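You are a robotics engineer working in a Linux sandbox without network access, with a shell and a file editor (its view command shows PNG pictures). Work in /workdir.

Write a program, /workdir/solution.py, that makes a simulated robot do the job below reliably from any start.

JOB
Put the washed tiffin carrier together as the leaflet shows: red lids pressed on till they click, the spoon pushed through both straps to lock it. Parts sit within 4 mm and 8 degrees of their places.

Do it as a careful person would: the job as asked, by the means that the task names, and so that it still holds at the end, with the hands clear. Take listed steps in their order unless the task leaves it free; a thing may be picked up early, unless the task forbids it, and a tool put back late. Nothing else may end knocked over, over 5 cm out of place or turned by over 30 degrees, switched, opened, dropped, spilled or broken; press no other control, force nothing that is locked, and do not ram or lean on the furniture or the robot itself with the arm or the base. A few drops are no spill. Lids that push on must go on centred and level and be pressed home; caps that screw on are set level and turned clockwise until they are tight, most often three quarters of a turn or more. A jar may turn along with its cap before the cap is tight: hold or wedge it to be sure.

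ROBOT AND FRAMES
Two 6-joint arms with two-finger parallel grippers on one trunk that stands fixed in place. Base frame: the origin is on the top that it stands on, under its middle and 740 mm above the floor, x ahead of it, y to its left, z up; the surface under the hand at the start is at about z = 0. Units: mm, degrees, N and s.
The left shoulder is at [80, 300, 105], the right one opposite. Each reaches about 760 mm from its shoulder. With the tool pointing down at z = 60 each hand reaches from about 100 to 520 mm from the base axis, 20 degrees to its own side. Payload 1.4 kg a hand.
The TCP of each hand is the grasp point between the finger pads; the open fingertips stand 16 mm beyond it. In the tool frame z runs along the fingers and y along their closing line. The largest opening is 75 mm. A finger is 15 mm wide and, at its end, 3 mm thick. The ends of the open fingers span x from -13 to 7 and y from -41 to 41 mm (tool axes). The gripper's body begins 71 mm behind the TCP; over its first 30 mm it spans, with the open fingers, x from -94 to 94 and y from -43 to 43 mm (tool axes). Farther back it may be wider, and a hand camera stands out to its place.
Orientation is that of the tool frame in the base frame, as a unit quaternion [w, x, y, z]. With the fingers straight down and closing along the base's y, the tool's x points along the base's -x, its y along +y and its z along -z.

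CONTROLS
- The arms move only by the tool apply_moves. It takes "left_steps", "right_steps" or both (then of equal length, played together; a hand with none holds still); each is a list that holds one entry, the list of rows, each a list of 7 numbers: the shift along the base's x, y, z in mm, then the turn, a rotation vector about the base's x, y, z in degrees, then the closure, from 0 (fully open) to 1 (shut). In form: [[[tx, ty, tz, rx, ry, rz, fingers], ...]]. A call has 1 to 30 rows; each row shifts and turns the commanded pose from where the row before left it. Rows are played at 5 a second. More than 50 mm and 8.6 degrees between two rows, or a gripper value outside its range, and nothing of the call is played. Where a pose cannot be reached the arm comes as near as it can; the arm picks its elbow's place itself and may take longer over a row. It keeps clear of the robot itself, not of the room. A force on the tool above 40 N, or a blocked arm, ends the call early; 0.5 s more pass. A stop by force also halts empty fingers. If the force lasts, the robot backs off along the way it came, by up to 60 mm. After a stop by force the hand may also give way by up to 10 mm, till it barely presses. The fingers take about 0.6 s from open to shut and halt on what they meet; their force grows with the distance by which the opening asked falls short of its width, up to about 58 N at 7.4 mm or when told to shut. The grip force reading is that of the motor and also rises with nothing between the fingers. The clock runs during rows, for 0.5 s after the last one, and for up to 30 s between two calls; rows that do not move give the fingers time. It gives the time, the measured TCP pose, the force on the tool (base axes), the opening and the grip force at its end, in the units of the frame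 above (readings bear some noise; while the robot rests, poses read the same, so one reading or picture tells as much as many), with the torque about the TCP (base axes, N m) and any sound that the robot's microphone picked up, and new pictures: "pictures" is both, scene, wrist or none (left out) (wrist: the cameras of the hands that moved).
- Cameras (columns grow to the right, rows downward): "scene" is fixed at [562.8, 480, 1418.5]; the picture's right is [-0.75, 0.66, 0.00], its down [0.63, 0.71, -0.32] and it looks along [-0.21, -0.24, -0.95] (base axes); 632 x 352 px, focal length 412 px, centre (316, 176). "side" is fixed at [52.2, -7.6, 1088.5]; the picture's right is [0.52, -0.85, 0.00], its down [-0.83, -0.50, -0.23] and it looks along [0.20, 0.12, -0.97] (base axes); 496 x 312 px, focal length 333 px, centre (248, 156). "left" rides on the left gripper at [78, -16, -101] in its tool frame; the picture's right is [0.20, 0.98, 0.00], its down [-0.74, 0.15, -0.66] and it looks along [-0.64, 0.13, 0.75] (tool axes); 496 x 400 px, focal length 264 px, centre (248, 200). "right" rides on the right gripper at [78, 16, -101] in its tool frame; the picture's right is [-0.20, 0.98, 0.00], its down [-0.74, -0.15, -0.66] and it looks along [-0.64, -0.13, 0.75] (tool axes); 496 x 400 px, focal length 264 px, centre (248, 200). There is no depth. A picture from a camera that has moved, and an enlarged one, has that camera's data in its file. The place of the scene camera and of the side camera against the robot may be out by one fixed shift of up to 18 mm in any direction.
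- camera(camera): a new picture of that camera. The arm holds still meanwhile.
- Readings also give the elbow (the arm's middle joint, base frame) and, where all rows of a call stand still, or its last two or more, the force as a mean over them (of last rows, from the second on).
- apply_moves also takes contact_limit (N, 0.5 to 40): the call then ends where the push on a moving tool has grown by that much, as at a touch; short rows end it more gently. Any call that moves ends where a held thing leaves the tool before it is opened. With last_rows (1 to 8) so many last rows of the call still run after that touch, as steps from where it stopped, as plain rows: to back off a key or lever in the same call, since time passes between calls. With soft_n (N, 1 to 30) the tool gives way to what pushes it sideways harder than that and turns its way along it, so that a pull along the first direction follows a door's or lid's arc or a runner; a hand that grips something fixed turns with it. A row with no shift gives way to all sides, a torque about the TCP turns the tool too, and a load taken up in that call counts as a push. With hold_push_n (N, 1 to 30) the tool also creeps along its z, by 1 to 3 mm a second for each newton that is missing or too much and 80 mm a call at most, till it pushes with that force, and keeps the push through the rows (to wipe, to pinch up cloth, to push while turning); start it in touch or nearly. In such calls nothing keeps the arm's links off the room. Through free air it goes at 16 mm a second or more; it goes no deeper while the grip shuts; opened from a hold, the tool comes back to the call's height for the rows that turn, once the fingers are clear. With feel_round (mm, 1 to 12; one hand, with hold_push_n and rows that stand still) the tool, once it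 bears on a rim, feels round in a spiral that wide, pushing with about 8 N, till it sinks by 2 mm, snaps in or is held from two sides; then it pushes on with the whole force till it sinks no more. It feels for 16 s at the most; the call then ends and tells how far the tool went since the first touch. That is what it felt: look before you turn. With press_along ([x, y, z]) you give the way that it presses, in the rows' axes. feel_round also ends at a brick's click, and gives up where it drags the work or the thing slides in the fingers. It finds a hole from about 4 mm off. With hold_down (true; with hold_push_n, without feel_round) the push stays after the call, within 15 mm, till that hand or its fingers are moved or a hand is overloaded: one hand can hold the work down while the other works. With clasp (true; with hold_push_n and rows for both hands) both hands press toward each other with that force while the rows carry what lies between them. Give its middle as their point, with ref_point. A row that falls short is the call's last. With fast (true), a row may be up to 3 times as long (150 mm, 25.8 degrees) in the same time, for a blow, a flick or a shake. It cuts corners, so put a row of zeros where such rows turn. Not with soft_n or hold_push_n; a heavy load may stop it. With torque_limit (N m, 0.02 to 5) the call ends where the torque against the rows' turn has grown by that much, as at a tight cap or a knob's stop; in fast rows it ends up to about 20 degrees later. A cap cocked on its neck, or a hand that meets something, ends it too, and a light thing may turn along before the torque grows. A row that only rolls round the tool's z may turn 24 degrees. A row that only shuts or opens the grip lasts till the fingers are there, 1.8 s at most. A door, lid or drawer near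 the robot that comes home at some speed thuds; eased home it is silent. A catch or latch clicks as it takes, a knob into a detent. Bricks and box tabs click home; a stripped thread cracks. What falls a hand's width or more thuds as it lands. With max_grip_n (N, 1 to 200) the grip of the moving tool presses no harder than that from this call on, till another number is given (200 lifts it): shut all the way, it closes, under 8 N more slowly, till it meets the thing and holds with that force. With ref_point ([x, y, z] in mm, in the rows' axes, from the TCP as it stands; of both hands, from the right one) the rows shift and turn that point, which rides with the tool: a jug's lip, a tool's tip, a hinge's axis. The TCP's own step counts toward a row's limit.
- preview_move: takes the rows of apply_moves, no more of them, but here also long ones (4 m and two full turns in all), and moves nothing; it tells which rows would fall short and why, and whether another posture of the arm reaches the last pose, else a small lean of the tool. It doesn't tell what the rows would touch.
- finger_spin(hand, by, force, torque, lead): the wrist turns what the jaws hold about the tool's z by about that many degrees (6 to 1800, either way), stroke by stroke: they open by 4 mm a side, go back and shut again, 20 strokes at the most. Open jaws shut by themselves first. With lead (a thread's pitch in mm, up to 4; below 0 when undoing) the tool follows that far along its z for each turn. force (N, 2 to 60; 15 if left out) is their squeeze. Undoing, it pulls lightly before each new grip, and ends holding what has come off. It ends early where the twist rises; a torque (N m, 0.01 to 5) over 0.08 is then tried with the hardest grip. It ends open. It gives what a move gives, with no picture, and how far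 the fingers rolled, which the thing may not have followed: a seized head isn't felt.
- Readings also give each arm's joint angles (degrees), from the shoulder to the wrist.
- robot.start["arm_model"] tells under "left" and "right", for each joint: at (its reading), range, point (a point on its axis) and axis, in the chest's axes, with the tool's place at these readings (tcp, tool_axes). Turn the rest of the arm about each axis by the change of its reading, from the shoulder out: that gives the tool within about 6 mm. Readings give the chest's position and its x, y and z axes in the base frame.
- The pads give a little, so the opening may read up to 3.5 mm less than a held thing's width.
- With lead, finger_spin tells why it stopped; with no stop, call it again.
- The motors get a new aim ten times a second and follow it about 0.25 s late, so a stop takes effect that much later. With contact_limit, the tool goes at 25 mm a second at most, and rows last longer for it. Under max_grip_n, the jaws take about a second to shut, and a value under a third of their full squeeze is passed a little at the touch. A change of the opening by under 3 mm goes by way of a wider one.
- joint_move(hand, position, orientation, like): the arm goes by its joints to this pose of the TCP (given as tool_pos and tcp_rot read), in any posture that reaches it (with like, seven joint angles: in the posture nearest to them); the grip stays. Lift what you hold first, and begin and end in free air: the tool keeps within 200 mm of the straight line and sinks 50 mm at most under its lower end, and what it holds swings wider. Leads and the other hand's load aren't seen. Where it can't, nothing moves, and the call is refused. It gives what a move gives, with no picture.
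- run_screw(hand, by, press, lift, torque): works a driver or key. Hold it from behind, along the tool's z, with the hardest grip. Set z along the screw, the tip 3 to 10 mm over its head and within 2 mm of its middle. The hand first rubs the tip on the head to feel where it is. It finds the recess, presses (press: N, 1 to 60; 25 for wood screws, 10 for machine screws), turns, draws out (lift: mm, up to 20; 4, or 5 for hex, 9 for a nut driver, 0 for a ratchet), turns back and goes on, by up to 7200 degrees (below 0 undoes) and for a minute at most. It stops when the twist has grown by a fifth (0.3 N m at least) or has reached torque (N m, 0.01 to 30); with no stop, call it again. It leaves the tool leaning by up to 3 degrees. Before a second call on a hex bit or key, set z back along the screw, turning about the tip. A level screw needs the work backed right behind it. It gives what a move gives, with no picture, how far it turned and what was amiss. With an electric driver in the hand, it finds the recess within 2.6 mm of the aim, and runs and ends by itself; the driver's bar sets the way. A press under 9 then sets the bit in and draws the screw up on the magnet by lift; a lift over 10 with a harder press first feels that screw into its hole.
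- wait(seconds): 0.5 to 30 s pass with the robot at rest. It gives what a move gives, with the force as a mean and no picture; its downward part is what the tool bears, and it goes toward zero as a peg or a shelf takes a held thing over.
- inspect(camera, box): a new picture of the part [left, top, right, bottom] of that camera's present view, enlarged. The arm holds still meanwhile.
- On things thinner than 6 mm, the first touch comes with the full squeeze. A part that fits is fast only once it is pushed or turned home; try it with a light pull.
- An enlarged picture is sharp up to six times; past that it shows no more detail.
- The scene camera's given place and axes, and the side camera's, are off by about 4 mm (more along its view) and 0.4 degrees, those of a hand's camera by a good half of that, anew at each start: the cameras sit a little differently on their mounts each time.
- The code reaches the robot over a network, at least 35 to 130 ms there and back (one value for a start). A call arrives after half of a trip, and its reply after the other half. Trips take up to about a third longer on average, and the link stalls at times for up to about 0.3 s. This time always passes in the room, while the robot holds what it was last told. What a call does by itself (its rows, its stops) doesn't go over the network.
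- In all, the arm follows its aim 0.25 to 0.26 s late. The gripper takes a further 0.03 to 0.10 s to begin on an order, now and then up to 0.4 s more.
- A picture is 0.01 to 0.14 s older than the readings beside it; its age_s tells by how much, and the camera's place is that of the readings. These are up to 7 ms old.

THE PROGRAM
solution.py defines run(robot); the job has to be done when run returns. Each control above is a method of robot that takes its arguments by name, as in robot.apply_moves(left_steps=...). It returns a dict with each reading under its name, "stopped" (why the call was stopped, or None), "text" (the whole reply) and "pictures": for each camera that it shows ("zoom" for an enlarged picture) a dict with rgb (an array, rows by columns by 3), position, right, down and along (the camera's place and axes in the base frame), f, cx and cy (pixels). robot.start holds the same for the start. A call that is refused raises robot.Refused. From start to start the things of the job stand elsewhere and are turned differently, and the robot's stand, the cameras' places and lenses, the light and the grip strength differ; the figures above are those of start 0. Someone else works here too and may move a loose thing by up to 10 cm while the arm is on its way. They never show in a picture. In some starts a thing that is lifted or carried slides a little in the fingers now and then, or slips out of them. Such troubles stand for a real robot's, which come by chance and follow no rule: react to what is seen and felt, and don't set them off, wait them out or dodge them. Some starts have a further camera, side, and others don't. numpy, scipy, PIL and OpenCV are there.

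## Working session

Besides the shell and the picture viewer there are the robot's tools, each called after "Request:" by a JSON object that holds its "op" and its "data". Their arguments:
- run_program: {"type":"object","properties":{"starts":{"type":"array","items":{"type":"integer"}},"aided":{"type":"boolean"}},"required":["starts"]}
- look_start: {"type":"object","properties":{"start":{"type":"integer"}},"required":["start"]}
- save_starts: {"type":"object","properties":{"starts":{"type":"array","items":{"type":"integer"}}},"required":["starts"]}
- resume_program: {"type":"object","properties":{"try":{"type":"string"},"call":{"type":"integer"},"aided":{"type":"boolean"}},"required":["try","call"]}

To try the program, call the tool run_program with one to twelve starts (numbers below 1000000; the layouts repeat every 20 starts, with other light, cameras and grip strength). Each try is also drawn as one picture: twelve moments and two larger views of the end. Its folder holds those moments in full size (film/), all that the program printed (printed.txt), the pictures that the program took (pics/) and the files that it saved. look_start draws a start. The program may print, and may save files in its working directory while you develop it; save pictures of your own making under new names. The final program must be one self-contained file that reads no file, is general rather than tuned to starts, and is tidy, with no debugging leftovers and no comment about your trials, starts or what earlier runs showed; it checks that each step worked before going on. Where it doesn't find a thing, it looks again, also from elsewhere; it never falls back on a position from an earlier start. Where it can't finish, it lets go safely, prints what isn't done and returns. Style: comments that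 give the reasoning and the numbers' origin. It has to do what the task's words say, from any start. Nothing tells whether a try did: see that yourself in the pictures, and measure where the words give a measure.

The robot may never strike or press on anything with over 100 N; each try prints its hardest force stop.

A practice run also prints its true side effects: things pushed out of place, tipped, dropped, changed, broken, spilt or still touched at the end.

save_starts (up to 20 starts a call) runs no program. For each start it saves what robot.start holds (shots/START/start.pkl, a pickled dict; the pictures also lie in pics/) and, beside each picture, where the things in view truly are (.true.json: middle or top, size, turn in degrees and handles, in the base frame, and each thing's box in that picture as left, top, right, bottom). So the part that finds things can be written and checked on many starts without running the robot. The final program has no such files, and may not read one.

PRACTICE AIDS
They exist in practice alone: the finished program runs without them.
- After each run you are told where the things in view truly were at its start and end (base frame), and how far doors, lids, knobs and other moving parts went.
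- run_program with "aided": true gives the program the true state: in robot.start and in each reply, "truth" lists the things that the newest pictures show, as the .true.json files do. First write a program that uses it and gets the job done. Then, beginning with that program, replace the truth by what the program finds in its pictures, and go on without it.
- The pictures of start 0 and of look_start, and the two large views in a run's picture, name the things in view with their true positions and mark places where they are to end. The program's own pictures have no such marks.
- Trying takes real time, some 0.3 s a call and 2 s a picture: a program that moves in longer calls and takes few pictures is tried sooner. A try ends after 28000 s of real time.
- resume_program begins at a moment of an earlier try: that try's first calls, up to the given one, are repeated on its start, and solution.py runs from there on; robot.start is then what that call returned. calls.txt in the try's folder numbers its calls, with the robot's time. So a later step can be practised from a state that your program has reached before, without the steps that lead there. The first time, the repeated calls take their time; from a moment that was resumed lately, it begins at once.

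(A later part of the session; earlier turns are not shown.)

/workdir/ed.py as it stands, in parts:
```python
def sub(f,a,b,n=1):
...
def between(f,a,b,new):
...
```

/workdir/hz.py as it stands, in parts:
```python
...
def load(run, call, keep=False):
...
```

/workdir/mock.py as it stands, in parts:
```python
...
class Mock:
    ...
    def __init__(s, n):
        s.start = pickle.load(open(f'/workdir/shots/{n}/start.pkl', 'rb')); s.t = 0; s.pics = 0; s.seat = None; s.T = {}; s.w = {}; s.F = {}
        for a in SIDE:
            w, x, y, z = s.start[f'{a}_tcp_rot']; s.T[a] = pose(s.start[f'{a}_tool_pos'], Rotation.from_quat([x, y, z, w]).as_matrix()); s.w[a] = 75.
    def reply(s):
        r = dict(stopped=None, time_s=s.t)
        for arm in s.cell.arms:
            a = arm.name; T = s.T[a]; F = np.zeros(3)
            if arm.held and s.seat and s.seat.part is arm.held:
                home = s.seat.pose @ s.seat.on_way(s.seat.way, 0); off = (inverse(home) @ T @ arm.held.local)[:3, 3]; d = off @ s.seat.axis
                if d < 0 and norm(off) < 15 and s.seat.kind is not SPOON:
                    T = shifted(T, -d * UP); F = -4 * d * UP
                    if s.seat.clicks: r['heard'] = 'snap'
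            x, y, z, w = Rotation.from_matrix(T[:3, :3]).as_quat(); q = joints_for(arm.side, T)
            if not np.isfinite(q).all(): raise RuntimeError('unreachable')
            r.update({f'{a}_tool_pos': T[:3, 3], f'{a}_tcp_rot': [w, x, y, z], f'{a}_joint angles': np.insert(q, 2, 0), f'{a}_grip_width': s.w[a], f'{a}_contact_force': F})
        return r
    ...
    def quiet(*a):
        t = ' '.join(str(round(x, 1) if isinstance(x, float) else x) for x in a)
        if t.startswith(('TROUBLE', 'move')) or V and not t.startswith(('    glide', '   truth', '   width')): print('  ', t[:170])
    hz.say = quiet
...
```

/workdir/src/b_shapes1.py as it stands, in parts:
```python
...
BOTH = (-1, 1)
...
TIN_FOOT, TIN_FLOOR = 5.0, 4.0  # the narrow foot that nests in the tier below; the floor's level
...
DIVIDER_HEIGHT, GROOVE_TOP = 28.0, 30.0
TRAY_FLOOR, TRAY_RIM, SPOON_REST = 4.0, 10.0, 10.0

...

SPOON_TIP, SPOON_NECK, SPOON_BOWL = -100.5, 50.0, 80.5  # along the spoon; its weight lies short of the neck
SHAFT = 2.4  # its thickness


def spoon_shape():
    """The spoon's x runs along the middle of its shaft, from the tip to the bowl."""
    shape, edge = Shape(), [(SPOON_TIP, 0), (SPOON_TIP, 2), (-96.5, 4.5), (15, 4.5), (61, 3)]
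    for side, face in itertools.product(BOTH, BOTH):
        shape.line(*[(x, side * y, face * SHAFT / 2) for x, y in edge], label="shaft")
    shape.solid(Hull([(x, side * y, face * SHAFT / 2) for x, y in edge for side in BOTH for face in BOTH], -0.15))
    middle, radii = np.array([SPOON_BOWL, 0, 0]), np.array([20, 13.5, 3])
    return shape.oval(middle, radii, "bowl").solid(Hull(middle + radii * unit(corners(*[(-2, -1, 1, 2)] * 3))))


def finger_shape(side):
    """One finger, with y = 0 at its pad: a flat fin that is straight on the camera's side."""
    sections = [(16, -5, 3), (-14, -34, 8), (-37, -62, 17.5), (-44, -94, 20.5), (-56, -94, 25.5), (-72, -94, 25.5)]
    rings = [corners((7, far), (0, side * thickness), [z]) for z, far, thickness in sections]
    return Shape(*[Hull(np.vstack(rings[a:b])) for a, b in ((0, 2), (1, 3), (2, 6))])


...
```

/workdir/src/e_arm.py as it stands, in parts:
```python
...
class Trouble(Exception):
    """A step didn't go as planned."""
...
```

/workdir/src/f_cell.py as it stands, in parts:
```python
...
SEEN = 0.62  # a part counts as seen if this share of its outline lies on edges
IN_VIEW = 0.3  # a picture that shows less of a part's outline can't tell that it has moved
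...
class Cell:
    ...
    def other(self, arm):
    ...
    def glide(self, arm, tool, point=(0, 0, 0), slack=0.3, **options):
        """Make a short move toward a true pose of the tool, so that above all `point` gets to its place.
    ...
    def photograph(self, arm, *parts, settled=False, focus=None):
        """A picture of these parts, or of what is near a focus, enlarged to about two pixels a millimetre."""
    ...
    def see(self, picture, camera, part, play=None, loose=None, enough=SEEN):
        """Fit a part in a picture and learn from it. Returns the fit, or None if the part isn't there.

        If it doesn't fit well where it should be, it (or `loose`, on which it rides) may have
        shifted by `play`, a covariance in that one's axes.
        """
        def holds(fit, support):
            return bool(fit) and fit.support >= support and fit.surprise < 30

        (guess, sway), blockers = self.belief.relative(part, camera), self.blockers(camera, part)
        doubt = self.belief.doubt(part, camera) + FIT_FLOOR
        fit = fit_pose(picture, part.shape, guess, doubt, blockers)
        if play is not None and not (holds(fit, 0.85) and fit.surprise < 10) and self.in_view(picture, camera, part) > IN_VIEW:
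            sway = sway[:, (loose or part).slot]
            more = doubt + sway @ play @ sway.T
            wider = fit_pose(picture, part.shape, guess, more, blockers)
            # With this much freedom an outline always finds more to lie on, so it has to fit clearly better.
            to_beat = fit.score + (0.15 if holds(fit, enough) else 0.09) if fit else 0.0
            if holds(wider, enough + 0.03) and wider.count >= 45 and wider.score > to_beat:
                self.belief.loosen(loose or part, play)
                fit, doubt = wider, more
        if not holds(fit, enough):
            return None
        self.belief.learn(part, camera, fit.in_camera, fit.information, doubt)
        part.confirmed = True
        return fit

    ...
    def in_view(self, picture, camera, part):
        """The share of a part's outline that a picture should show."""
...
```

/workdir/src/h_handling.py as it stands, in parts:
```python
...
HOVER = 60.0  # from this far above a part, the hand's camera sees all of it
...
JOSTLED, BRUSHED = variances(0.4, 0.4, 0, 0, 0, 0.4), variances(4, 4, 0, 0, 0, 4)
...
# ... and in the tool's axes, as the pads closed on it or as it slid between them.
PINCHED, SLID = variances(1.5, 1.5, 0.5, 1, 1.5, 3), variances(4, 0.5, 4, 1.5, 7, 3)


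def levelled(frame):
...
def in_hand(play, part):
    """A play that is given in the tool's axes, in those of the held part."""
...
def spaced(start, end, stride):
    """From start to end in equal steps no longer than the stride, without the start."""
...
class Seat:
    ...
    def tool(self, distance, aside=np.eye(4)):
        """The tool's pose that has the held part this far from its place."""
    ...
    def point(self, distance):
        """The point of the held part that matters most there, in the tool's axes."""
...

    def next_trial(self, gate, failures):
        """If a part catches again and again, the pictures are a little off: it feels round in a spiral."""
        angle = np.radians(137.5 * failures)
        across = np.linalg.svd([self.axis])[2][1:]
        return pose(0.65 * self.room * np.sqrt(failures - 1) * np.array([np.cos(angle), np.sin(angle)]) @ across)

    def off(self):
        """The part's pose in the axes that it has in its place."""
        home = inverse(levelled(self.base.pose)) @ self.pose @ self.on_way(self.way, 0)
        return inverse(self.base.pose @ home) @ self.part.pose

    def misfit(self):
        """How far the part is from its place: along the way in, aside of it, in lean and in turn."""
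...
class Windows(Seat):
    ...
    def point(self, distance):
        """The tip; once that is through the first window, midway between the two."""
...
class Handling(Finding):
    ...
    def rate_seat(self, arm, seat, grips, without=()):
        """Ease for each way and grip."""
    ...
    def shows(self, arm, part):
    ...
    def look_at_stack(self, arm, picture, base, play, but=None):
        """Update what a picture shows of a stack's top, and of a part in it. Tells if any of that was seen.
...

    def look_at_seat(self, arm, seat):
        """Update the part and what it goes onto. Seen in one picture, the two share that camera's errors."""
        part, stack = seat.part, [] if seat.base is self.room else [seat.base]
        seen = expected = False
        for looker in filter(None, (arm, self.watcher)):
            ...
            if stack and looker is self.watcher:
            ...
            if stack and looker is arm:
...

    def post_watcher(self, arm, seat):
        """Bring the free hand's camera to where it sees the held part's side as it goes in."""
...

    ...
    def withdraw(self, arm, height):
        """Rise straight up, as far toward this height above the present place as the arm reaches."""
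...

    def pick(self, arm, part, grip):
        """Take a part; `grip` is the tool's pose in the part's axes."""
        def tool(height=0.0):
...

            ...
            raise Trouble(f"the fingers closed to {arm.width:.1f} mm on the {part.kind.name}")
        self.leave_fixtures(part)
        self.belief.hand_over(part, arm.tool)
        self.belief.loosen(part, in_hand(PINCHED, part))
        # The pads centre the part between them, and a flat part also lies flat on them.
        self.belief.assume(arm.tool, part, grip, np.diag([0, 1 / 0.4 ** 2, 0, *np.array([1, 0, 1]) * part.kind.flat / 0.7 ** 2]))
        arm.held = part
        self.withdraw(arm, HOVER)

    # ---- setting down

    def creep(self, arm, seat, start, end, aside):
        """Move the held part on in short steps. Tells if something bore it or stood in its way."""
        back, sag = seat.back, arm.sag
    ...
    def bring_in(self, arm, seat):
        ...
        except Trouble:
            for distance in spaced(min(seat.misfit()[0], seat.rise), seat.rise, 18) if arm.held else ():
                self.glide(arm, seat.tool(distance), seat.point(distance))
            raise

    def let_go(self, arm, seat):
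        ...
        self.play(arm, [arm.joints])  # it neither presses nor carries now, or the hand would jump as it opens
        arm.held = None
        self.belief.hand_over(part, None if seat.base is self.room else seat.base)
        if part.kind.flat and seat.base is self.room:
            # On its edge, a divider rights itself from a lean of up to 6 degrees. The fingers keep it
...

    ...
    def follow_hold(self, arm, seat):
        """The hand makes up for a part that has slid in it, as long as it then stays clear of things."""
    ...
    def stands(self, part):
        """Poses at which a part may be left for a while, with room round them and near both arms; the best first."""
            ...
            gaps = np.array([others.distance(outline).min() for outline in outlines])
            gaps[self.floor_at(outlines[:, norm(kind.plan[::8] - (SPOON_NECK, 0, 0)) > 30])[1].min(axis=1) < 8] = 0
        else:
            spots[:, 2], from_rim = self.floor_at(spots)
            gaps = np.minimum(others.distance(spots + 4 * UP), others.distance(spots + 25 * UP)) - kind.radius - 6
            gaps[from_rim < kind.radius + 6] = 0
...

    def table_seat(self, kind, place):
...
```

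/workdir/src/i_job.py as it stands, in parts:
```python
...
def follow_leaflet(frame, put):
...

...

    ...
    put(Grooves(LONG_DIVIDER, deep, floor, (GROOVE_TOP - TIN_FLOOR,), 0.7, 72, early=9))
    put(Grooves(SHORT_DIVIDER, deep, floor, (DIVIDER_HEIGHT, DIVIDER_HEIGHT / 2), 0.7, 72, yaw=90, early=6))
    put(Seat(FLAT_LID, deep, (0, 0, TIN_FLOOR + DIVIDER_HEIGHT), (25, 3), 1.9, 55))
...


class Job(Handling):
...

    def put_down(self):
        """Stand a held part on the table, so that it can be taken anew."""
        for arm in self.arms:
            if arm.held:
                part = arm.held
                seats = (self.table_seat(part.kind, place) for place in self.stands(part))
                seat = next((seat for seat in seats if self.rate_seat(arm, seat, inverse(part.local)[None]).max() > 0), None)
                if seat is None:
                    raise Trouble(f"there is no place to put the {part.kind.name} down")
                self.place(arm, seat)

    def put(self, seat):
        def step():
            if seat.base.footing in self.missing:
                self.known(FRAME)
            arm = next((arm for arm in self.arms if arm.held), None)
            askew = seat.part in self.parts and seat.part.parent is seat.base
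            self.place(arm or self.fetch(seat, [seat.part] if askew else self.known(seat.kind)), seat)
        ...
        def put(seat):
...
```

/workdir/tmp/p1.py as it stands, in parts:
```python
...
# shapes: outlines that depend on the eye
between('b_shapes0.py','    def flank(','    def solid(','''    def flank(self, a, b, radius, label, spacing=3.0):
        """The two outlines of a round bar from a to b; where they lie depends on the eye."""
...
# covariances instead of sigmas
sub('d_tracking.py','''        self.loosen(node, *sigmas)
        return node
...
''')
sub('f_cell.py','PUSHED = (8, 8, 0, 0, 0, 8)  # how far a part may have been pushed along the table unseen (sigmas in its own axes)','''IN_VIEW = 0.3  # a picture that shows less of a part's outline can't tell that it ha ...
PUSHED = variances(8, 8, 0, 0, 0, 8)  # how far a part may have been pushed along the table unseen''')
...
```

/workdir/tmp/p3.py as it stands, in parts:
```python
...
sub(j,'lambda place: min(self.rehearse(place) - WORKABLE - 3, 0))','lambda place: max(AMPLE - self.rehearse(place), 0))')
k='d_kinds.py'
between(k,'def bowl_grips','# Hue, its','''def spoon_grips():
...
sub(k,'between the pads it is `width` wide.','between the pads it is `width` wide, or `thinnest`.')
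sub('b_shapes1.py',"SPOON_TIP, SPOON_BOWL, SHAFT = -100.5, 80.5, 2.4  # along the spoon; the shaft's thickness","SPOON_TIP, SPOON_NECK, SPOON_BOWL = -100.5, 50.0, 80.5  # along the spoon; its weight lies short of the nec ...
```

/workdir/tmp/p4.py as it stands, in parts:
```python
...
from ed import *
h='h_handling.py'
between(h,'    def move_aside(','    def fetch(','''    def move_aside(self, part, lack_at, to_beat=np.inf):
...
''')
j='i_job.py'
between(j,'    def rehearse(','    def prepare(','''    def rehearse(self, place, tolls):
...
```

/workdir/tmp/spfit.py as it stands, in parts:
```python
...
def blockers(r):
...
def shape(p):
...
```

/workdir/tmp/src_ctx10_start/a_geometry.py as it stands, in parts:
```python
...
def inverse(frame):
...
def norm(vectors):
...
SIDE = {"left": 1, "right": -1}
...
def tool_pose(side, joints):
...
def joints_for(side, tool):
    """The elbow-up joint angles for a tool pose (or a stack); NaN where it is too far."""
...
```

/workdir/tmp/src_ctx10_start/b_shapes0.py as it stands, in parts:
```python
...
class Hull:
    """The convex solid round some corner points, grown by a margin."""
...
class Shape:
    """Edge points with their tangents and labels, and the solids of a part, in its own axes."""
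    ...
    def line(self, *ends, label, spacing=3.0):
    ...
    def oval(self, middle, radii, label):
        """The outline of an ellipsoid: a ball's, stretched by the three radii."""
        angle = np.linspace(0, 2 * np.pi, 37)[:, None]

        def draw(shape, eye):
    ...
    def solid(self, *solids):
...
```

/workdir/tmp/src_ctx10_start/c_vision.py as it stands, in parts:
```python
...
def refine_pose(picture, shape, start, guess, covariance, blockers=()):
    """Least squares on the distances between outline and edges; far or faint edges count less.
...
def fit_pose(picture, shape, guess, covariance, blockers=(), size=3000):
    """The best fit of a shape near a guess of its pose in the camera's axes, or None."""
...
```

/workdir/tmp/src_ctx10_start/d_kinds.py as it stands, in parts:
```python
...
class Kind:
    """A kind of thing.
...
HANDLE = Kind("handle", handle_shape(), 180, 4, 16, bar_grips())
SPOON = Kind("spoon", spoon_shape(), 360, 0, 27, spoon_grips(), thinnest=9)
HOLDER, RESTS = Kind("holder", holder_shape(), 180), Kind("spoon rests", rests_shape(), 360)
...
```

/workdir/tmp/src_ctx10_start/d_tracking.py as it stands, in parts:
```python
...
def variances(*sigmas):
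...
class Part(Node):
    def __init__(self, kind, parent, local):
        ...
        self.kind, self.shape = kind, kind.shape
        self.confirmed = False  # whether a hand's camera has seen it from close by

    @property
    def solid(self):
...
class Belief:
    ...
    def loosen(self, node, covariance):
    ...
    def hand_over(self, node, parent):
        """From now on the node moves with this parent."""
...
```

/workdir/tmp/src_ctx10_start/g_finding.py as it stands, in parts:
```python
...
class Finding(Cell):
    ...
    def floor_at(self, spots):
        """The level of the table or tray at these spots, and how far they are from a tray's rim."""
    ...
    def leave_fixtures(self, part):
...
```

View /workdir/tmp/a.png

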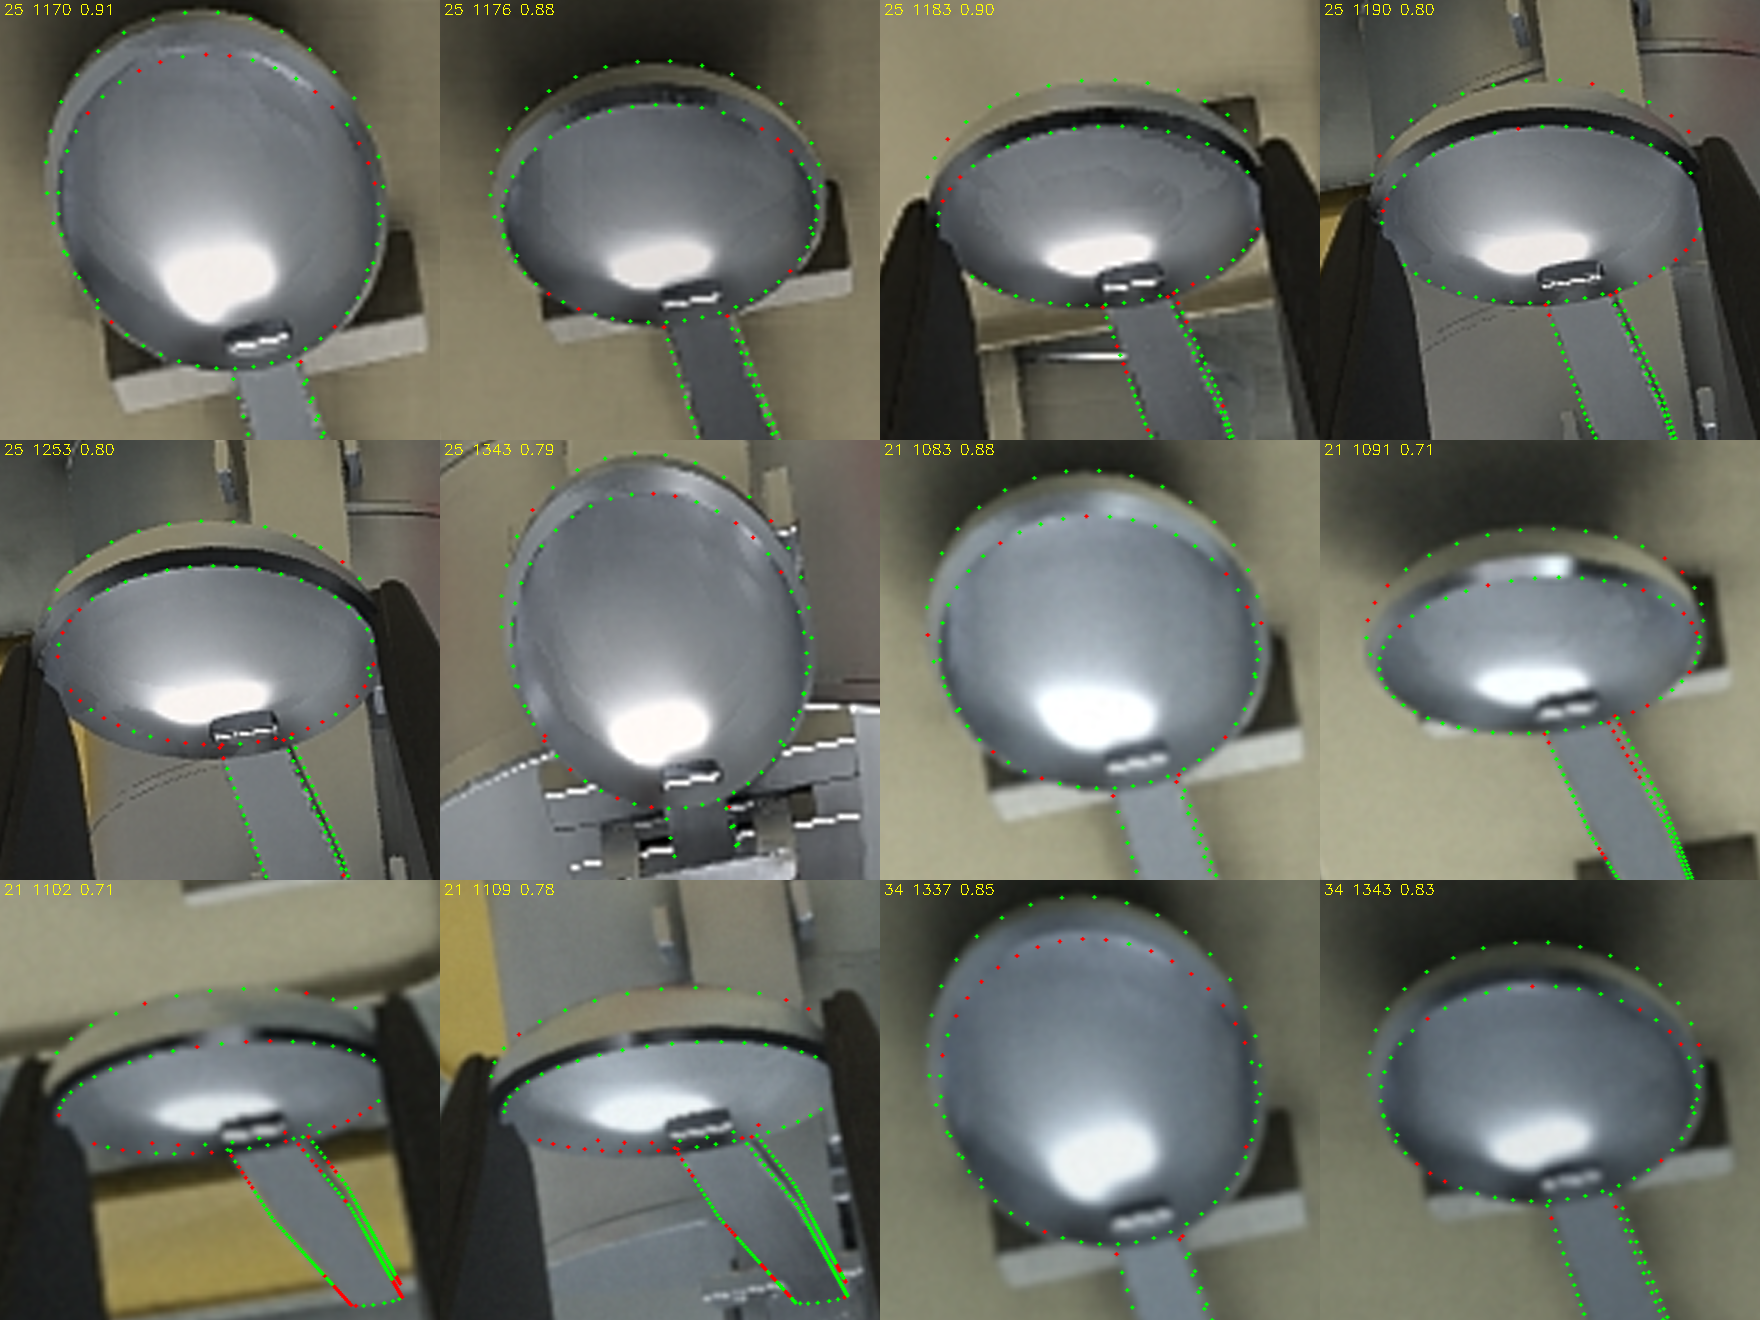

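```bash
cd /workdir && cat > tmp/spfit2.py <<'E'
from tmp.spfit import *
data = [(run, r, pic(run, r), blockers(r)) for run, r in pickle.load(open('/workdir/tmp/spdata.pkl', 'rb'))]
p = np.array([19.1, 12.9, 1.8, -0.6, 20.3, 13.6, 3.7, 80.5, 2.4]); C = variances(4, 1, 2, 2, 2, 1)
poses = [fit_pose(q, shape(p), r['found'], variances(2, .5, 1.5, 1, 1, .5), b).in_camera for _, r, q, b in data]
def value(p, keep=False):
    s = shape(p); tot = []
    for k, (_, r, q, b) in enumerate(data):
        f = refine_pose(q, s, poses[k], r['found'], C, b); tot.append([f.matched[f.labels == l].mean() if (f.labels == l).any() else np.nan for l in ('bowl', 'belly', 'shaft')])
        if keep: poses[k] = f.in_camera
    m = np.nanmean(tot, 0); return m @ (1, .6, 1), m
best, m = value(p); print(best, m)
for step in (.4, .4, .2):
    for i in range(9):
        for d in (step, -step):
            while True:
                t = p.copy(); t[i] += d; v, m = value(t)
                if v > best + .002: best, p = v, t
                else: break
    best, m = value(p, True); print(p, best, m, flush=True)
E
time PYTHONPATH=$PYTHONPATH:. python3 tmp/spfit2.py
```

```text
2.0501607514812283 [0.76 0.73 0.85]
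[19.1 13.3  1.8 -0.6 20.3 13.6  3.7 80.5  0.8] 2.186510925214508 [0.82 0.83 0.87]
[19.9 13.3  2.2 -0.6 20.3 11.6  3.7 80.5  0.8] 2.3244622495588443 [0.86 0.98 0.88]
[19.9 13.3  2.2 -0.6 20.3 11.6  3.7 80.5  0.8] 2.3171785763203596 [0.85 0.98 0.88]
real	0m24.555s
user	0m24.605s
sys	0m0.233s
```

```bash
cd /workdir && cat > wide.py <<'E'
# wide.py RUNPREFIX : accepted wide fits (big jumps) and rejected looks, by kind
import sys, glob, re, numpy as np
for d in sorted(glob.glob(f'/workdir/runs/{sys.argv[1]}*')):
    held = None
    for l in open(d + '/log.txt'):
        m = re.match(r'\[(\d+) \d+s\] (PICK|PLACE|PUT) (?:left|right)? ?(.*?)( cpu.*)?$', l.strip())
        if m: held = m[3] if m[2] == 'PLACE' else None
        if '   after' in l: held = None
        m = re.match(r'\[\d+ \d+s\]\s+see (\d+) (.*): (OK|NO) (.*?) \[(.*?)\]', l)
        if m and m[2] == held and m[2] not in sys.argv[2:]:
            step = np.array(m[5].split(), float)
            if (len(m[4].split()) == 2 and np.abs(step).max() > 2.2 and m[3] == 'OK') or (m[3] == 'NO' and int(m[4].split()[0].split('/')[-1]) > 60 if m[4].split()[0] != 'None' else False):
                print(d[-2:], m[1], m[2], m[3], m[4], step)
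E
python3 wide.py 025 spoon | cut -c1-130
```

```text
21 271 red lid NO 0.88/51/68 [-1.6  1.9 -1.6  0.6 -0.4 -0.2]
21 391 long divider OK 0.78/4/208 0.94/1/188 [-1.6 -2.3  0.5 -6.3 -2.7  0.3]
21 410 long divider OK 0.89/13/92 0.92/3/89 [ 4.   1.5 -0.6  1.6 -1.4  0.9]
21 520 short divider OK 0.90/10/153 0.92/1/153 [-3.2  0.1  0.4 -0.1  1.1  0.4]
23 147 two-well tin OK 0.48/6/240 0.88/0/258 [-3.4  0.8 -0.6  0.8  3.7 -0.1]
23 238 pot OK 0.96/10/182 0.96/1/182 [-2.4  1.5  1.7  0.3  0.7  0. ]
23 315 red lid OK 0.47/4/88 0.89/4/95 [ -0.2  -1.2  -0.2 -12.7   1.2   0.1]
23 420 deep tin OK 0.81/7/335 0.81/2/336 [ 1.8 -0.3 -0.1  0.1  0.4 -3.6]
23 436 deep tin OK 0.09/0/338 0.70/19/109 [ 19.5   2.5   7.9   2.  -20.3   6. ]
23 453 deep tin NO 0.21/3/100 0.63/7/87 [ 10.2  -4.4  -5.9  -5.  -14.7   2.4]
23 465 deep tin NO 0.34/15/101 0.58/9/79 [ 16.6  -9.3  -9.3  -7.6 -10.2  -3.4]
23 467 deep tin OK 0.35/16/101 0.65/25/101 [ 11.5 -11.9 -14.4 -11.7 -17.1  -2.5]
23 485 deep tin OK 0.19/2/101 0.76/6/129 [ 8.3  3.3  9.1  3.9 -5.8  0.8]
23 502 deep tin NO 0.30/5/117 0.47/5/97 [-8.7  2.3 -2.   1.4  0.5  0.9]
24 167 pot OK 0.97/11/177 0.98/1/177 [-1.8  2.5  1.1  0.8 -0.5  0.1]
24 446 long divider OK 0.64/10/163 0.82/1/160 [-1.4 -0.7 -0.6 -1.1  2.8 -0.4]
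24 466 long divider OK 0.20/8/92 0.81/6/114 [  4.2  -2.2   4.   -1.1 -11.1  -4.2]
24 477 long divider OK 0.28/15/159 0.94/13/169 [  6.9  -2.5   8.6  -0.6 -16.    1. ]
25 443 long divider OK 0.96/26/210 0.96/1/215 [ 3.3 -1.5 -0.5 -2.2 -0.1  0.1]
25 589 short divider OK 0.21/5/79 0.86/3/95 [ 3.7  0.9  3.1  1.2 -9.3  0.7]
25 608 short divider NO 0.18/14/74 None [ 0.   0.   1.2 -0.1  0.1  0.1]
25 612 short divider NO 0.27/13/66 None [ 0.2 -0.1 -1.1  0.  -0.  -0.1]
25 623 short divider OK 0.66/1/66 0.86/7/61 [  7.1  -0.1   6.3  -0.3 -16.9  -1. ]
25 922 pot OK 0.94/26/168 0.95/8/168 [12.8 -4.9  0.2  0.4 -0.5  0.1]
27 455 short divider OK 0.88/14/147 0.91/2/146 [ 2.8  0.5 -0.5 -0.1 -0.7 -0.5]
28 331 deep tin OK 0.79/15/437 0.80/1/435 [ 2.7 -1.8  1.2 -0.5 -0.9  0.8]
30 291 red lid OK 0.81/20/94 0.91/1/97 [ 0.6  0.8 -0.   5.9 -3.8  0. ]
30 291 red lid NO 0.95/44/90 [ 0.7  0.5  2.   0.2 -0.6 -0.1]
30 460 long divider OK 0.77/27/119 0.90/1/120 [ 1.   0.7  1.3  1.  -2.7  0.3]
30 495 long divider OK 0.80/27/116 0.90/0/119 [ 1.2  0.2  1.3  0.4 -2.8  0.2]
30 590 long divider OK 0.70/29/118 0.89/0/118 [ 1.2  0.2  1.4  0.4 -3.   0.1]
30 791 short divider OK 0.61/13/197 0.70/2/198 [-3.1  4.8  2.9 -3.7 -2.2  0.1]
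32 355 red lid NO 0.94/40/83 [ 0.9 -0.7  1.6 -0.3 -0.5 -0. ]
32 477 long divider OK 0.59/32/190 0.75/3/204 [ 5.9 -4.9  0.  -6.   2.  -0. ]
34 331 red lid OK 0.37/8/77 0.92/5/109 [-0.1  3.   1.4 15.1  1.5  0.4]
34 519 long divider OK 0.90/17/52 0.93/2/76 [ 0.   2.6  0.2 -0.3 -0.   1.4]
34 1217 handle NO 0.61/1/278 0.63/1/275 [-2.7  0.1  0.2 -0.2  0.1  0.1]
34 1250 handle NO 0.60/0/276 0.61/1/279 [-4.2  0.6 -0.   0.6 -0.1  0.4]
34 1297 handle OK 0.77/3/306 0.76/1/305 [ 2.5 -0.1  0.8 -0.5  0.   0. ]
36 437 long divider OK 0.81/5/174 0.83/1/174 [-2.4 -0.2  0.5  0.1  1.4 -0.6]
```

```bash
cd /workdir && grep -h "after False" runs/025*/log.txt | head; grep -h "after True" runs/025*/log.txt | sed -E 's/.*\[//; s/\]//' | awk '{if ($1>1.2||$1<-1.2||$2>2||$3>2||$4>3) print}'; grep -h TROUBLE runs/025*/log.txt | sed -E 's/^\[[0-9]+ [0-9]+s\]//' | cut -c1-90| sort | uniq -c | sort -rn; cat sv.py | head -40
```

```text
0.49 2.56 6.8  0.43
-0.03  2.15  0.94  0.15
 8.59  7.36 15.96  1.14
-0.09  2.4   0.08  0.45
-0.02  2.77  1.01  0.03
0.02 9.5  0.19 0.  
2.7  5.48 4.33 0.12
0.13 6.93 6.34 0.12
0.01 2.13 0.32 0.  
-1.41  2.7   5.19  0.2 
-0.31  6.18  0.18  0.03
      8  TROUBLE there is no place to put the spoon down
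      8  TROUBLE the short divider isn't where it was
      8  TROUBLE the long divider isn't where it was
      8  TROUBLE the fingers met something on their way to the red lid
      8  TROUBLE the fingers met something on their way to the handle
      7  TROUBLE the right hand was stopped as it rose: right hand out of reach, approached as far
      6  TROUBLE the spoon isn't seen in the hand
      4  TROUBLE the spoon sticks on its way in
      4  TROUBLE the spoon sits badly in the hand
      2  TROUBLE the pot isn't where it was
      2  TROUBLE the handle isn't seen in the hand
      2  TROUBLE the deep tin isn't seen in the hand
      1  TROUBLE the short divider isn't seen in the hand
      1  TROUBLE the right hand was stopped: stopped in row 4 (right hand): the arm was blocked (f
      1  TROUBLE the right hand was stopped: stopped in row 3 (right hand): the arm was blocked (f
      1  TROUBLE the long divider sits badly in the hand
      1  TROUBLE the long divider doesn't sit right
      1  TROUBLE the long divider doesn't go into its place
      1  TROUBLE the left arm was stopped on its way: left hand out of reach, approached as far as
      1  TROUBLE the left arm can't reach that far
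      1  TROUBLE the fingers closed to 11.1 mm on the long divider
      1  TROUBLE the deep tin sits badly in the hand
      1  TROUBLE the deep tin isn't where it was
      1  TROUBLE no free way for the right arm
from vt import *
import pickle
def rundir(st): return sorted(glob.glob(f'runs/009_start{st}')+glob.glob(f'runs/016_start{st}')+glob.glob(f'runs/017_start{st}'))[-1]
def tiles(st):
    d=rundir(st); z=sorted(glob.glob(d+'/pics/*_zoom.png')); s=sorted(glob.glob(d+'/pics/*_scene.png'))[-1]
    ps=[Picture(loadpic(p[:-4])) for p in [s]+z]
    return [p for p in ps if norm(p.frame[:3,3]-ps[0].frame[:3,3])<1]
NAMES = {'tiffin frame': FRAME, 'two-well tin': TWO_WELL_TIN, 'pickle pot': POT, 'deep grooved tin': GROOVED_TIN, 'long divider': LONG_DIVIDER, 'short divider': SHORT_DIVIDER, 'flat inner lid': FLAT_LID, 'black-knobbed lid': KNOB_LID, 'carrying handle': HANDLE, 'locking spoon': SPOON, 'pickle pot lid': POT_LID}
def truth(st):
    out={}
    for f in glob.glob(f'shots/{st}/pics/*.true.json'):
        j=json.load(open(f)); j=j if isinstance(j,list) else next(v for v in j.values() if isinstance(v,list))
        for x in j: out[(x['name'],tuple(x['centre']))]=x
    return [(NAMES[x['name']],np.array(x['centre']),x['yaw']) for x in out.values()]
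```

```bash
cd /workdir && python3 - <<'E'
from ed import *
between('b_shapes1.py', 'SPOON_TIP, SPOON_NECK', 'def finger_shape', '''SPOON_TIP, SPOON_NECK, SPOON_BOWL = -100.5, 50.0, 80.5  # along the spoon; its weight lies short of the neck
SHAFT = 2.0  # its thickness


def spoon_shape():
    """The spoon's x runs along the middle of its shaft, from the tip to the bowl."""
    shape, edge = Shape(), [(SPOON_TIP, 0), (SPOON_TIP, 2), (-96.5, 4.5), (15, 4.5), (61, 3)]
    for side, face in itertools.product(BOTH, BOTH):
        shape.line(*[(x, side * y, face * SHAFT / 2) for x, y in edge], label="shaft")
    shape.solid(Hull([(x, side * y, face * SHAFT / 2) for x, y in edge for side in BOTH for face in BOTH], -0.15))
    angles = np.linspace(0, 2 * np.pi, 37)
    ring = np.column_stack([19.6 * np.cos(angles), 13.25 * np.sin(angles), 0 * angles])
    shape.line(*(ring + (SPOON_BOWL, 0, 2)), label="bowl").oval((SPOON_BOWL, 0, -0.5), (20.3, 13.3, 3.6), "bowl")
    levels = [size * ring[::2] + (SPOON_BOWL, 0, z) for size, z in ((0.98, 1.7), (0.96, -1.4), (0.5, -3.4))]
    return shape.solid(Hull(np.vstack(levels)))


''')
sub('b_shapes1.py', 'TRAY_FLOOR, TRAY_RIM, SPOON_REST = 4.0, 10.0, 10.0', 'TRAY_FLOOR, TRAY_RIM, SPOON_REST = 4.0, 10.0, 11.0')
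sub('b_shapes0.py', '''        angle = np.linspace(0, 2 * np.pi, 37)[:, None]
''', '''        angle, middle, radii = np.linspace(0, 2 * np.pi, 37)[:, None], np.array(middle), np.array(radii)
''')
sub('d_kinds.py', 'Kind("spoon", spoon_shape(), 360, 0, 27', 'Kind("spoon", spoon_shape(), 360, 1, 27')
sub('i_job.py', "(DIVIDER_HEIGHT, DIVIDER_HEIGHT / 2), 0.7", "(GROOVE_TOP - TIN_FLOOR, DIVIDER_HEIGHT / 2), 0.7")
sub('f_cell.py', "holds(wider, enough + 0.03)", "holds(wider, max(enough + 0.03, SEEN))")
sub('h_handling.py', '''PINCHED, SLID = variances(1.5, 1.5, 0.5, 1, 1.5, 3), variances(4, 0.5, 4, 1.5, 7, 3)
''', '''PINCHED, SLID = variances(1.5, 1.5, 0.5, 1, 1.5, 3), variances(4, 0.5, 4, 1.5, 7, 3)
CREPT = variances(0.1, 0, 0.1, 0, 0.2, 0)
''')
sub('h_handling.py', '''    def off(self):''', '''    def shows_slips(self, own_camera):
        """Whether a picture can be trusted if it has the part elsewhere in the hand than believed."""
        return True

    def off(self):''')
sub('h_handling.py', '''    def next_trial(self, gate, failures):
        """The tip feels round''', '''    def shows_slips(self, own_camera):
        """Too little of the shiny shaft shows from the side, or between the straps; and there they guide it."""
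        return own_camera and self.misfit()[0] > self.gates[0] - 10

    def next_trial(self, gate, failures):
        """The tip feels round''')
between('h_handling.py', '    def look_at_seat(self', '    def post_watcher', '''    def look_at_held(self, picture, looker, part, slips=True):
        """The grip's width tells that the part is there, so a poorer fit will do."""
        return self.see(picture, looker.camera, part, in_hand(SLID, part) if slips else None, enough=SEEN - 0.1)

    def look_at_seat(self, arm, seat):
        """Update the part and what it goes onto. Seen in one picture, the two share that camera's errors."""
        part, stack = seat.part, [] if seat.base is self.room else [seat.base]
        seen = expected = False
        self.belief.loosen(part, in_hand(CREPT, part))
        for looker in filter(None, (arm, self.watcher)):
            picture = self.photograph(looker, part, *stack, settled=looker is not arm, focus=seat.focus)
            if stack and looker is self.watcher:
                self.look_at_stack(looker, picture, seat.base, BRUSHED)
            if self.in_view(picture, looker.camera, part) > IN_VIEW / 2:
                seen |= bool(self.look_at_held(picture, looker, part, seat.shows_slips(looker is arm)))
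                expected |= self.shows(looker, part)
            if stack and looker is arm:
                self.look_at_stack(looker, picture, seat.base, BRUSHED)
        if expected and not seen:
            raise Trouble(f"the {part.kind.name} isn't seen in the hand")
        self.follow_hold(arm, seat)

''')
sub('h_handling.py', '''        arm.held = part
        self.withdraw(arm, HOVER)
''', '''        arm.held = part
        if seat:
            seat.hold = part.local
            self.back_out(arm, seat)
        else:
            self.withdraw(arm, HOVER)
''')
sub('h_handling.py', '''        self.leave_fixtures(part)
        self.belief.hand_over(part, arm.tool)
''', '''        self.leave_fixtures(part)
        seat = part.seat if part.parent else None
        self.belief.hand_over(part, arm.tool)
''')
sub('h_handling.py', '''    def pick(self, arm, part, grip):''', '''    def back_out(self, arm, seat):
        """Draw the held part out of its seat by the way that it came."""
        for distance in spaced(min(seat.misfit()[0], seat.rise), seat.rise, 18):
            self.glide(arm, seat.tool(distance), seat.point(distance))

    def pick(self, arm, part, grip):''')
sub('h_handling.py', '''            for distance in spaced(min(seat.misfit()[0], seat.rise), seat.rise, 18) if arm.held else ():
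                self.glide(arm, seat.tool(distance), seat.point(distance))
            raise
''', '''            if arm.held:
                self.back_out(arm, seat)
            raise
''')
sub('h_handling.py', '''        arm.held = None
        self.belief.hand_over(part, None if seat.base is self.room else seat.base)
''', '''        arm.held, part.seat = None, seat
        self.belief.hand_over(part, None if seat.base is self.room else seat.base)
''')
sub('d_tracking.py', '''has seen it from close by
''', '''has seen it from close by
        self.seat = None  # where it was last left
''')
sub('h_handling.py', '''            gaps[self.floor_at(outlines[:, norm(kind.plan[::8] - (SPOON_NECK, 0, 0)) > 30])[1].min(axis=1) < 8] = 0
''', '''            gaps[self.floor_at(outlines[:, norm(kind.plan[::8] - (SPOON_NECK, 0, 0)) > 30])[1].min(axis=1) < 8] = 0
            rests = [other.pose for other in self.parts if other.kind is RESTS and other.parent is None]
            places, gaps = np.array([*rests, *places]), np.append([70] * len(rests), gaps)
''')
between('i_job.py', '    def put_down(self', '    def put(self', '''    def put_down(self):
        """Stand a held part on the table, so that it can be taken anew."""
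        for arm in self.arms:
            if arm.held:
                best, most = None, -np.inf
                for place in self.stands(arm.held):
                    seat = self.table_seat(arm.held.kind, place)
                    ease = self.rate_seat(arm, seat, inverse(arm.held.local)[None]).max()
                    if ease > most:
                        best, most = seat, ease
                    if most > 0:
                        break
                if best is None:
                    raise Trouble(f"there is no place to put the {arm.held.kind.name} down")
                self.place(arm, best)

''')
E
time python3 mock.py 0 4 12 3 2>&1 | tail -30
```

```text
   TROUBLE the left hand doesn't get to where it is sent
   TROUBLE the left hand doesn't get to where it is sent
   TROUBLE the left hand doesn't get to where it is sent
4 FAILED the left hand doesn't get to where it is sent calls 1002 pics 229 robot s 1352 cpu 57
   move long divider right 0.0 [190. 120.   0.] 0.0 0
   move short divider right 0.0 [190. 120.   0.] 0.0 0
   move red lid right 0.0 [350. -20.   4.] 0.0 0
   move red lid right 0.0 [350. -20.   4.] 0.0 0
   move handle right 0.0 [390. -40.   4.] 0.0 0
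   move spoon right 0.0 [292.14  21.7   11.  ] 130.0 1
   TROUBLE the left hand doesn't get to where it is sent
   TROUBLE the left hand doesn't get to where it is sent
   TROUBLE the left hand doesn't get to where it is sent
   TROUBLE the left hand doesn't get to where it is sent
   TROUBLE the left hand doesn't get to where it is sent
   TROUBLE the left hand doesn't get to where it is sent
   TROUBLE the left hand doesn't get to where it is sent
   TROUBLE the left hand doesn't get to where it is sent
12 FAILED the left hand doesn't get to where it is sent calls 1111 pics 251 robot s 1436 cpu 50
   move frame right 0.3 [210. 140.   0.] 120.0 4
   move long divider right 0.0 [410. 160.   0.] 60.0 2
   TROUBLE the right hand doesn't get to where it is sent
   TROUBLE the right hand doesn't get to where it is sent
   TROUBLE the right hand doesn't get to where it is sent
   TROUBLE the right hand doesn't get to where it is sent
   TROUBLE the right hand doesn't get to where it is sent
   TROUBLE the right hand doesn't get to where it is sent
   TROUBLE the right hand doesn't get to where it is sent
   TROUBLE the right hand doesn't get to where it is sent
3 FAILED the right hand doesn't get to where it is sent calls 946 pics 207 robot s 1183 cpu 39
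real	2m56.987s
user	3m15.244s
sys	0m0.226s
```

```bash
cd /workdir && sed -i "s/not t.startswith(('    glide', '   truth', '   width'))/(V > 1 or not t.startswith(('    glide', '   truth', '   width')))/" mock.py && V=2 python3 mock.py 3 > tmp/m3.txt 2>&1; grep -n TROUBLE tmp/m3.txt | head -2; n=$(grep -n TROUBLE tmp/m3.txt | head -1 | cut -d: -f1); sed -n "$((n-28)),$((n+3))p" tmp/m3.txt
```

```text
607:   TROUBLE the right hand doesn't get to where it is sent
621:   TROUBLE the right hand doesn't get to where it is sent
       glide r z=161.0 miss [ 0.4  0.7 -2. ] 0.0 F [0. 0. 8.] 
      enter 3 0 True [0.01 0.78 0.04 0.02] [ 0.38 -0.68  0.01 -0.02 -0.04 -0.02]
       glide r z=246.2 miss [0.5 0.8 1.2] 0.5 F [0. 0. 0.] 
       glide r z=276.2 miss [0.3 0.5 0.7] 0.3 F [0. 0. 0.] 
      after True [0. 0. 0. 0.]
   PUT spoon cpu 34 MB 132
   fetch spoon right lack 0.4 seat [-1.74  8.85] [235. -90.  14.] tilt 26.0 [86.45 -0.   10.95]
   PICK right spoon
       glide r z=70.3 miss [-0.9 -0.5  1.1] 0.2 F [0. 0. 0.] 
       glide r z=55.7 miss [-0.5 -0.2  0.8] 0.1 F [0. 0. 0.] 
       glide r z=41.1 miss [-0.2 -0.1  0.6] 0.0 F [0. 0. 0.] 
       glide r z=27.9 miss [-0.1 -0.   0.4] 0.0 F [0. 0. 0.] 
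       glide r z=24.9 miss [-0.6 -0.3 -0.6] 0.2 F [0. 0. 0.] 
       glide r z=55.6 miss [ 1.7  0.9 -2.2] 0.3 F [0. 0. 0.] 
       glide r z=85.6 miss [ 1.2  0.6 -1.4] 0.2 F [0. 0. 0.] 
      width 26
   PLACE right spoon
      way 2 7 8.8
      way 2 7 8.8
   watch 0 -9.0
       glide r z=170.0 miss [-3.6 -1.1  1.4] 0.7 F [0. 0. 0.] 
       glide r z=170.0 miss [ 5.2  1.1 -2. ] 1.0 F [0. 0. 0.] 
       glide r z=170.0 miss [-4.4 -0.6  1.6] 0.8 F [0. 0. 0.] 
       glide r z=170.0 miss [ 4.9  0.8 -1.9] 0.9 F [0. 0. 0.] 
       glide r z=170.0 miss [-4.7 -0.6  1.7] 0.9 F [0. 0. 0.] 
       glide r z=170.0 miss [ 4.8  0.7 -1.9] 0.9 F [0. 0. 0.] 
       glide r z=170.0 miss [-4.8 -0.6  1.7] 0.9 F [0. 0. 0.] 
       glide r z=170.0 miss [ 4.5  1.  -1.9] 0.9 F [0. 0. 0.] 
   TROUBLE the right hand doesn't get to where it is sent
       glide r z=191.6 miss [0.5 0.4 0.2] 0.4 F [0. 0. 0.] 
   PLACE right spoon
      way 2 7 8.8
```

```bash
cd /workdir && python3 - <<'E'
s=open('mock.py').read()
s=s.replace("s.w[a] = 75.\n", "s.w[a] = 75.\n        s.q = {a: joints_for(SIDE[a], s.T[a]) for a in SIDE}\n")
s=s.replace("a = arm.name; T = s.T[a]; F = np.zeros(3)\n", "a = arm.name; F = np.zeros(3); aim = joints_for(arm.side, s.T[a]); band = np.array([.08, .15, .15, .45, .45, .45]); s.q[a] = np.clip(s.q[a], aim - band, aim + band); T = tool_pose(arm.side, s.q[a])\n")
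s=s.replace("if t.startswith(('TROUBLE', 'move'))", "if t.startswith(('TROUBLE', 'move', 'watch'))")
open('mock.py','w').write(s)
E
(python3 mock.py 0 2 4 6 8 10 12 14 16 18 > tmp/ma.txt 2>&1 &) ; python3 mock.py 1 3 5 7 9 11 13 15 17 19 > tmp/mb.txt 2>&1; sleep 20; cat tmp/ma.txt tmp/mb.txt | sed -E 's/  +/ /g; s/move //; s/divider/div/; s/\[[^]]*\]//' | tr '\n' ';' | sed -E 's/(cpu [0-9]+);/\1\n/g'
```

```text
 long div right 0.0  0.0 0; watch 21 0.6; short div right 0.0  0.0 0; watch 16 0.4; pot right 0.0  0.0 0; pot right 0.0  0.0 0; red lid left 0.0  0.0 0; red lid right 0.0  0.0 0; watch 12 1.1;0 DONE calls 883 pics 216 robot s 1130 cpu 35
 long div right 0.0  0.0 0; watch 21 0.6; short div right 0.0  0.0 0; watch 16 0.4; pot right 0.0  0.0 0; red lid right 0.0  0.0 0; watch 12 1.1;2 DONE calls 837 pics 205 robot s 1078 cpu 31
 watch 13 0.7; watch 4 0.3; pot left 0.0  0.0 0; spoon right 0.0  130.0 0; watch 13 1.1;4 DONE calls 800 pics 194 robot s 1031 cpu 35
 long div right 0.0  0.0 0; watch 21 0.6; short div right 0.0  0.0 0; watch 16 0.4; red lid right 0.0  0.0 0; red lid right 0.0  0.0 0; handle right 0.0  0.0 0; watch 12 1.1;6 DONE calls 885 pics 210 robot s 1106 cpu 31
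 long div right 0.0  0.0 0; watch 16 0.4; short div right 0.0  0.0 0; watch 13 0.4; pot right 0.0  0.0 0; pot right 0.0  0.0 0; handle right 0.0  0.0 0; watch 7 1.1;8 DONE calls 879 pics 212 robot s 1105 cpu 33
 long div right 0.0  0.0 0; watch 21 0.6; short div right 0.0  0.0 0; watch 17 0.4; red lid right 0.0  0.0 0; red lid right 0.0  0.0 0; watch 11 1.1;10 DONE calls 834 pics 204 robot s 1065 cpu 31
 long div right 0.0  0.0 0; watch 16 0.6; short div right 0.0  0.0 0; watch 20 0.4; red lid right 0.0  0.0 0; red lid right 0.0  0.0 0; handle right 0.0  0.0 0; spoon right 0.0  130.0 1; watch 10 1.3;12 DONE calls 898 pics 216 robot s 1178 cpu 35
 long div right 0.0  0.0 0; watch 20 0.6; short div right 0.0  0.0 0; watch 15 0.4; pot right 0.0  0.0 0; pot right 0.0  0.0 0; red lid right 0.0  0.0 0; red lid right 0.0  0.0 0; handle left 0.0  0.0 0; watch 10 1.1;14 DONE calls 910 pics 222 robot s 1202 cpu 34
 watch 13 0.7; watch 4 0.3; pot right 0.0  0.0 0; spoon right 0.0  130.0 0; watch 13 1.1;16 DONE calls 795 pics 194 robot s 1032 cpu 35
 long div right 0.0  0.0 0; watch 21 0.6; short div right 0.0  0.0 0; watch 16 0.4; pot right 0.0  0.0 0; watch 12 1.1;18 DONE calls 812 pics 200 robot s 1042 cpu 30
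 long div right 0.0  0.0 0; watch 21 0.6; short div right 0.0  0.0 0; watch 17 0.4; pot right 0.0  0.0 0; red lid left 0.0  0.0 0; red lid right 0.0  0.0 0; watch 10 1.1;1 DONE calls 866 pics 210 robot s 1111 cpu 35
 frame right 0.3  120.0 4; long div right 0.0  0.0 0; watch 10 0.2; watch 0 -9.0; watch 0 -9.0;3 DONE calls 776 pics 174 robot s 1014 cpu 32
 frame left 0.3  90.0 3; pot left 0.0  0.0 0; long div right 0.0  0.0 0; watch 17 0.5; short div right 0.0  0.0 0; watch 14 0.4; pot right 0.0  0.0 0; pot right 0.0  0.0 0; watch 7 1.1;5 DONE calls 909 pics 218 robot s 1172 cpu 38
 watch 11 0.6; watch 3 0.2; TROUBLE the handle isn't where it was; REFIND handle; TROUBLE the handle isn't where it was; REFIND handle; TROUBLE the handle isn't where it was; REFIND handle; TROUBLE the handle isn't where it was; REFIND handle; TROUBLE the handle isn't where it was; REFIND handle; TROUBLE the handle isn't where it was; REFIND handle; TROUBLE the handle isn't where it was; REFIND handle; TROUBLE the handle isn't where it was;7 FAILED the handle isn't where it was calls 634 pics 140 robot s 842 cpu 27
 watch 13 0.7; watch 6 0.3; spoon right 0.0  130.0 0; watch 13 1.1;9 DONE calls 767 pics 188 robot s 1013 cpu 34
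 long div right 0.0  0.0 0; watch 21 0.6; short div right 0.0  0.0 0; watch 16 0.4; pot right 0.0  0.0 0; watch 12 1.1;11 DONE calls 792 pics 200 robot s 1026 cpu 33
 long div right 0.0  0.0 0; watch 21 0.6; short div right 0.0  0.0 0; watch 16 0.4; pot right 0.0  0.0 0; pot right 0.0  0.0 0; red lid right 0.0  0.0 0; watch 12 1.1;13 DONE calls 877 pics 211 robot s 1128 cpu 33
 long div right 0.0  0.0 0; watch 21 0.6; short div right 0.0  0.0 0; watch 16 0.4; pot left 0.0  0.0 0; red lid right 0.0  0.0 0; red lid right 0.0  0.0 0; watch 12 1.1;15 DONE calls 872 pics 210 robot s 1119 cpu 34
 watch 13 0.7; watch 4 0.2; spoon right 0.0  130.0 0; watch 14 1.1;17 DONE calls 770 pics 188 robot s 1012 cpu 33
 watch 13 0.7; watch 5 0.3; TROUBLE the handle isn't where it was; REFIND handle; TROUBLE the handle isn't where it was; REFIND handle; TROUBLE the handle isn't where it was; REFIND handle; TROUBLE the handle isn't where it was; REFIND handle; TROUBLE the handle isn't where it was; REFIND handle; TROUBLE the handle isn't where it was; REFIND handle; TROUBLE the handle isn't where it was; REFIND handle; TROUBLE the handle isn't where it was;19 FAILED the handle isn't where it was calls 638 pics 140 robot s 865 cpu 27
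```

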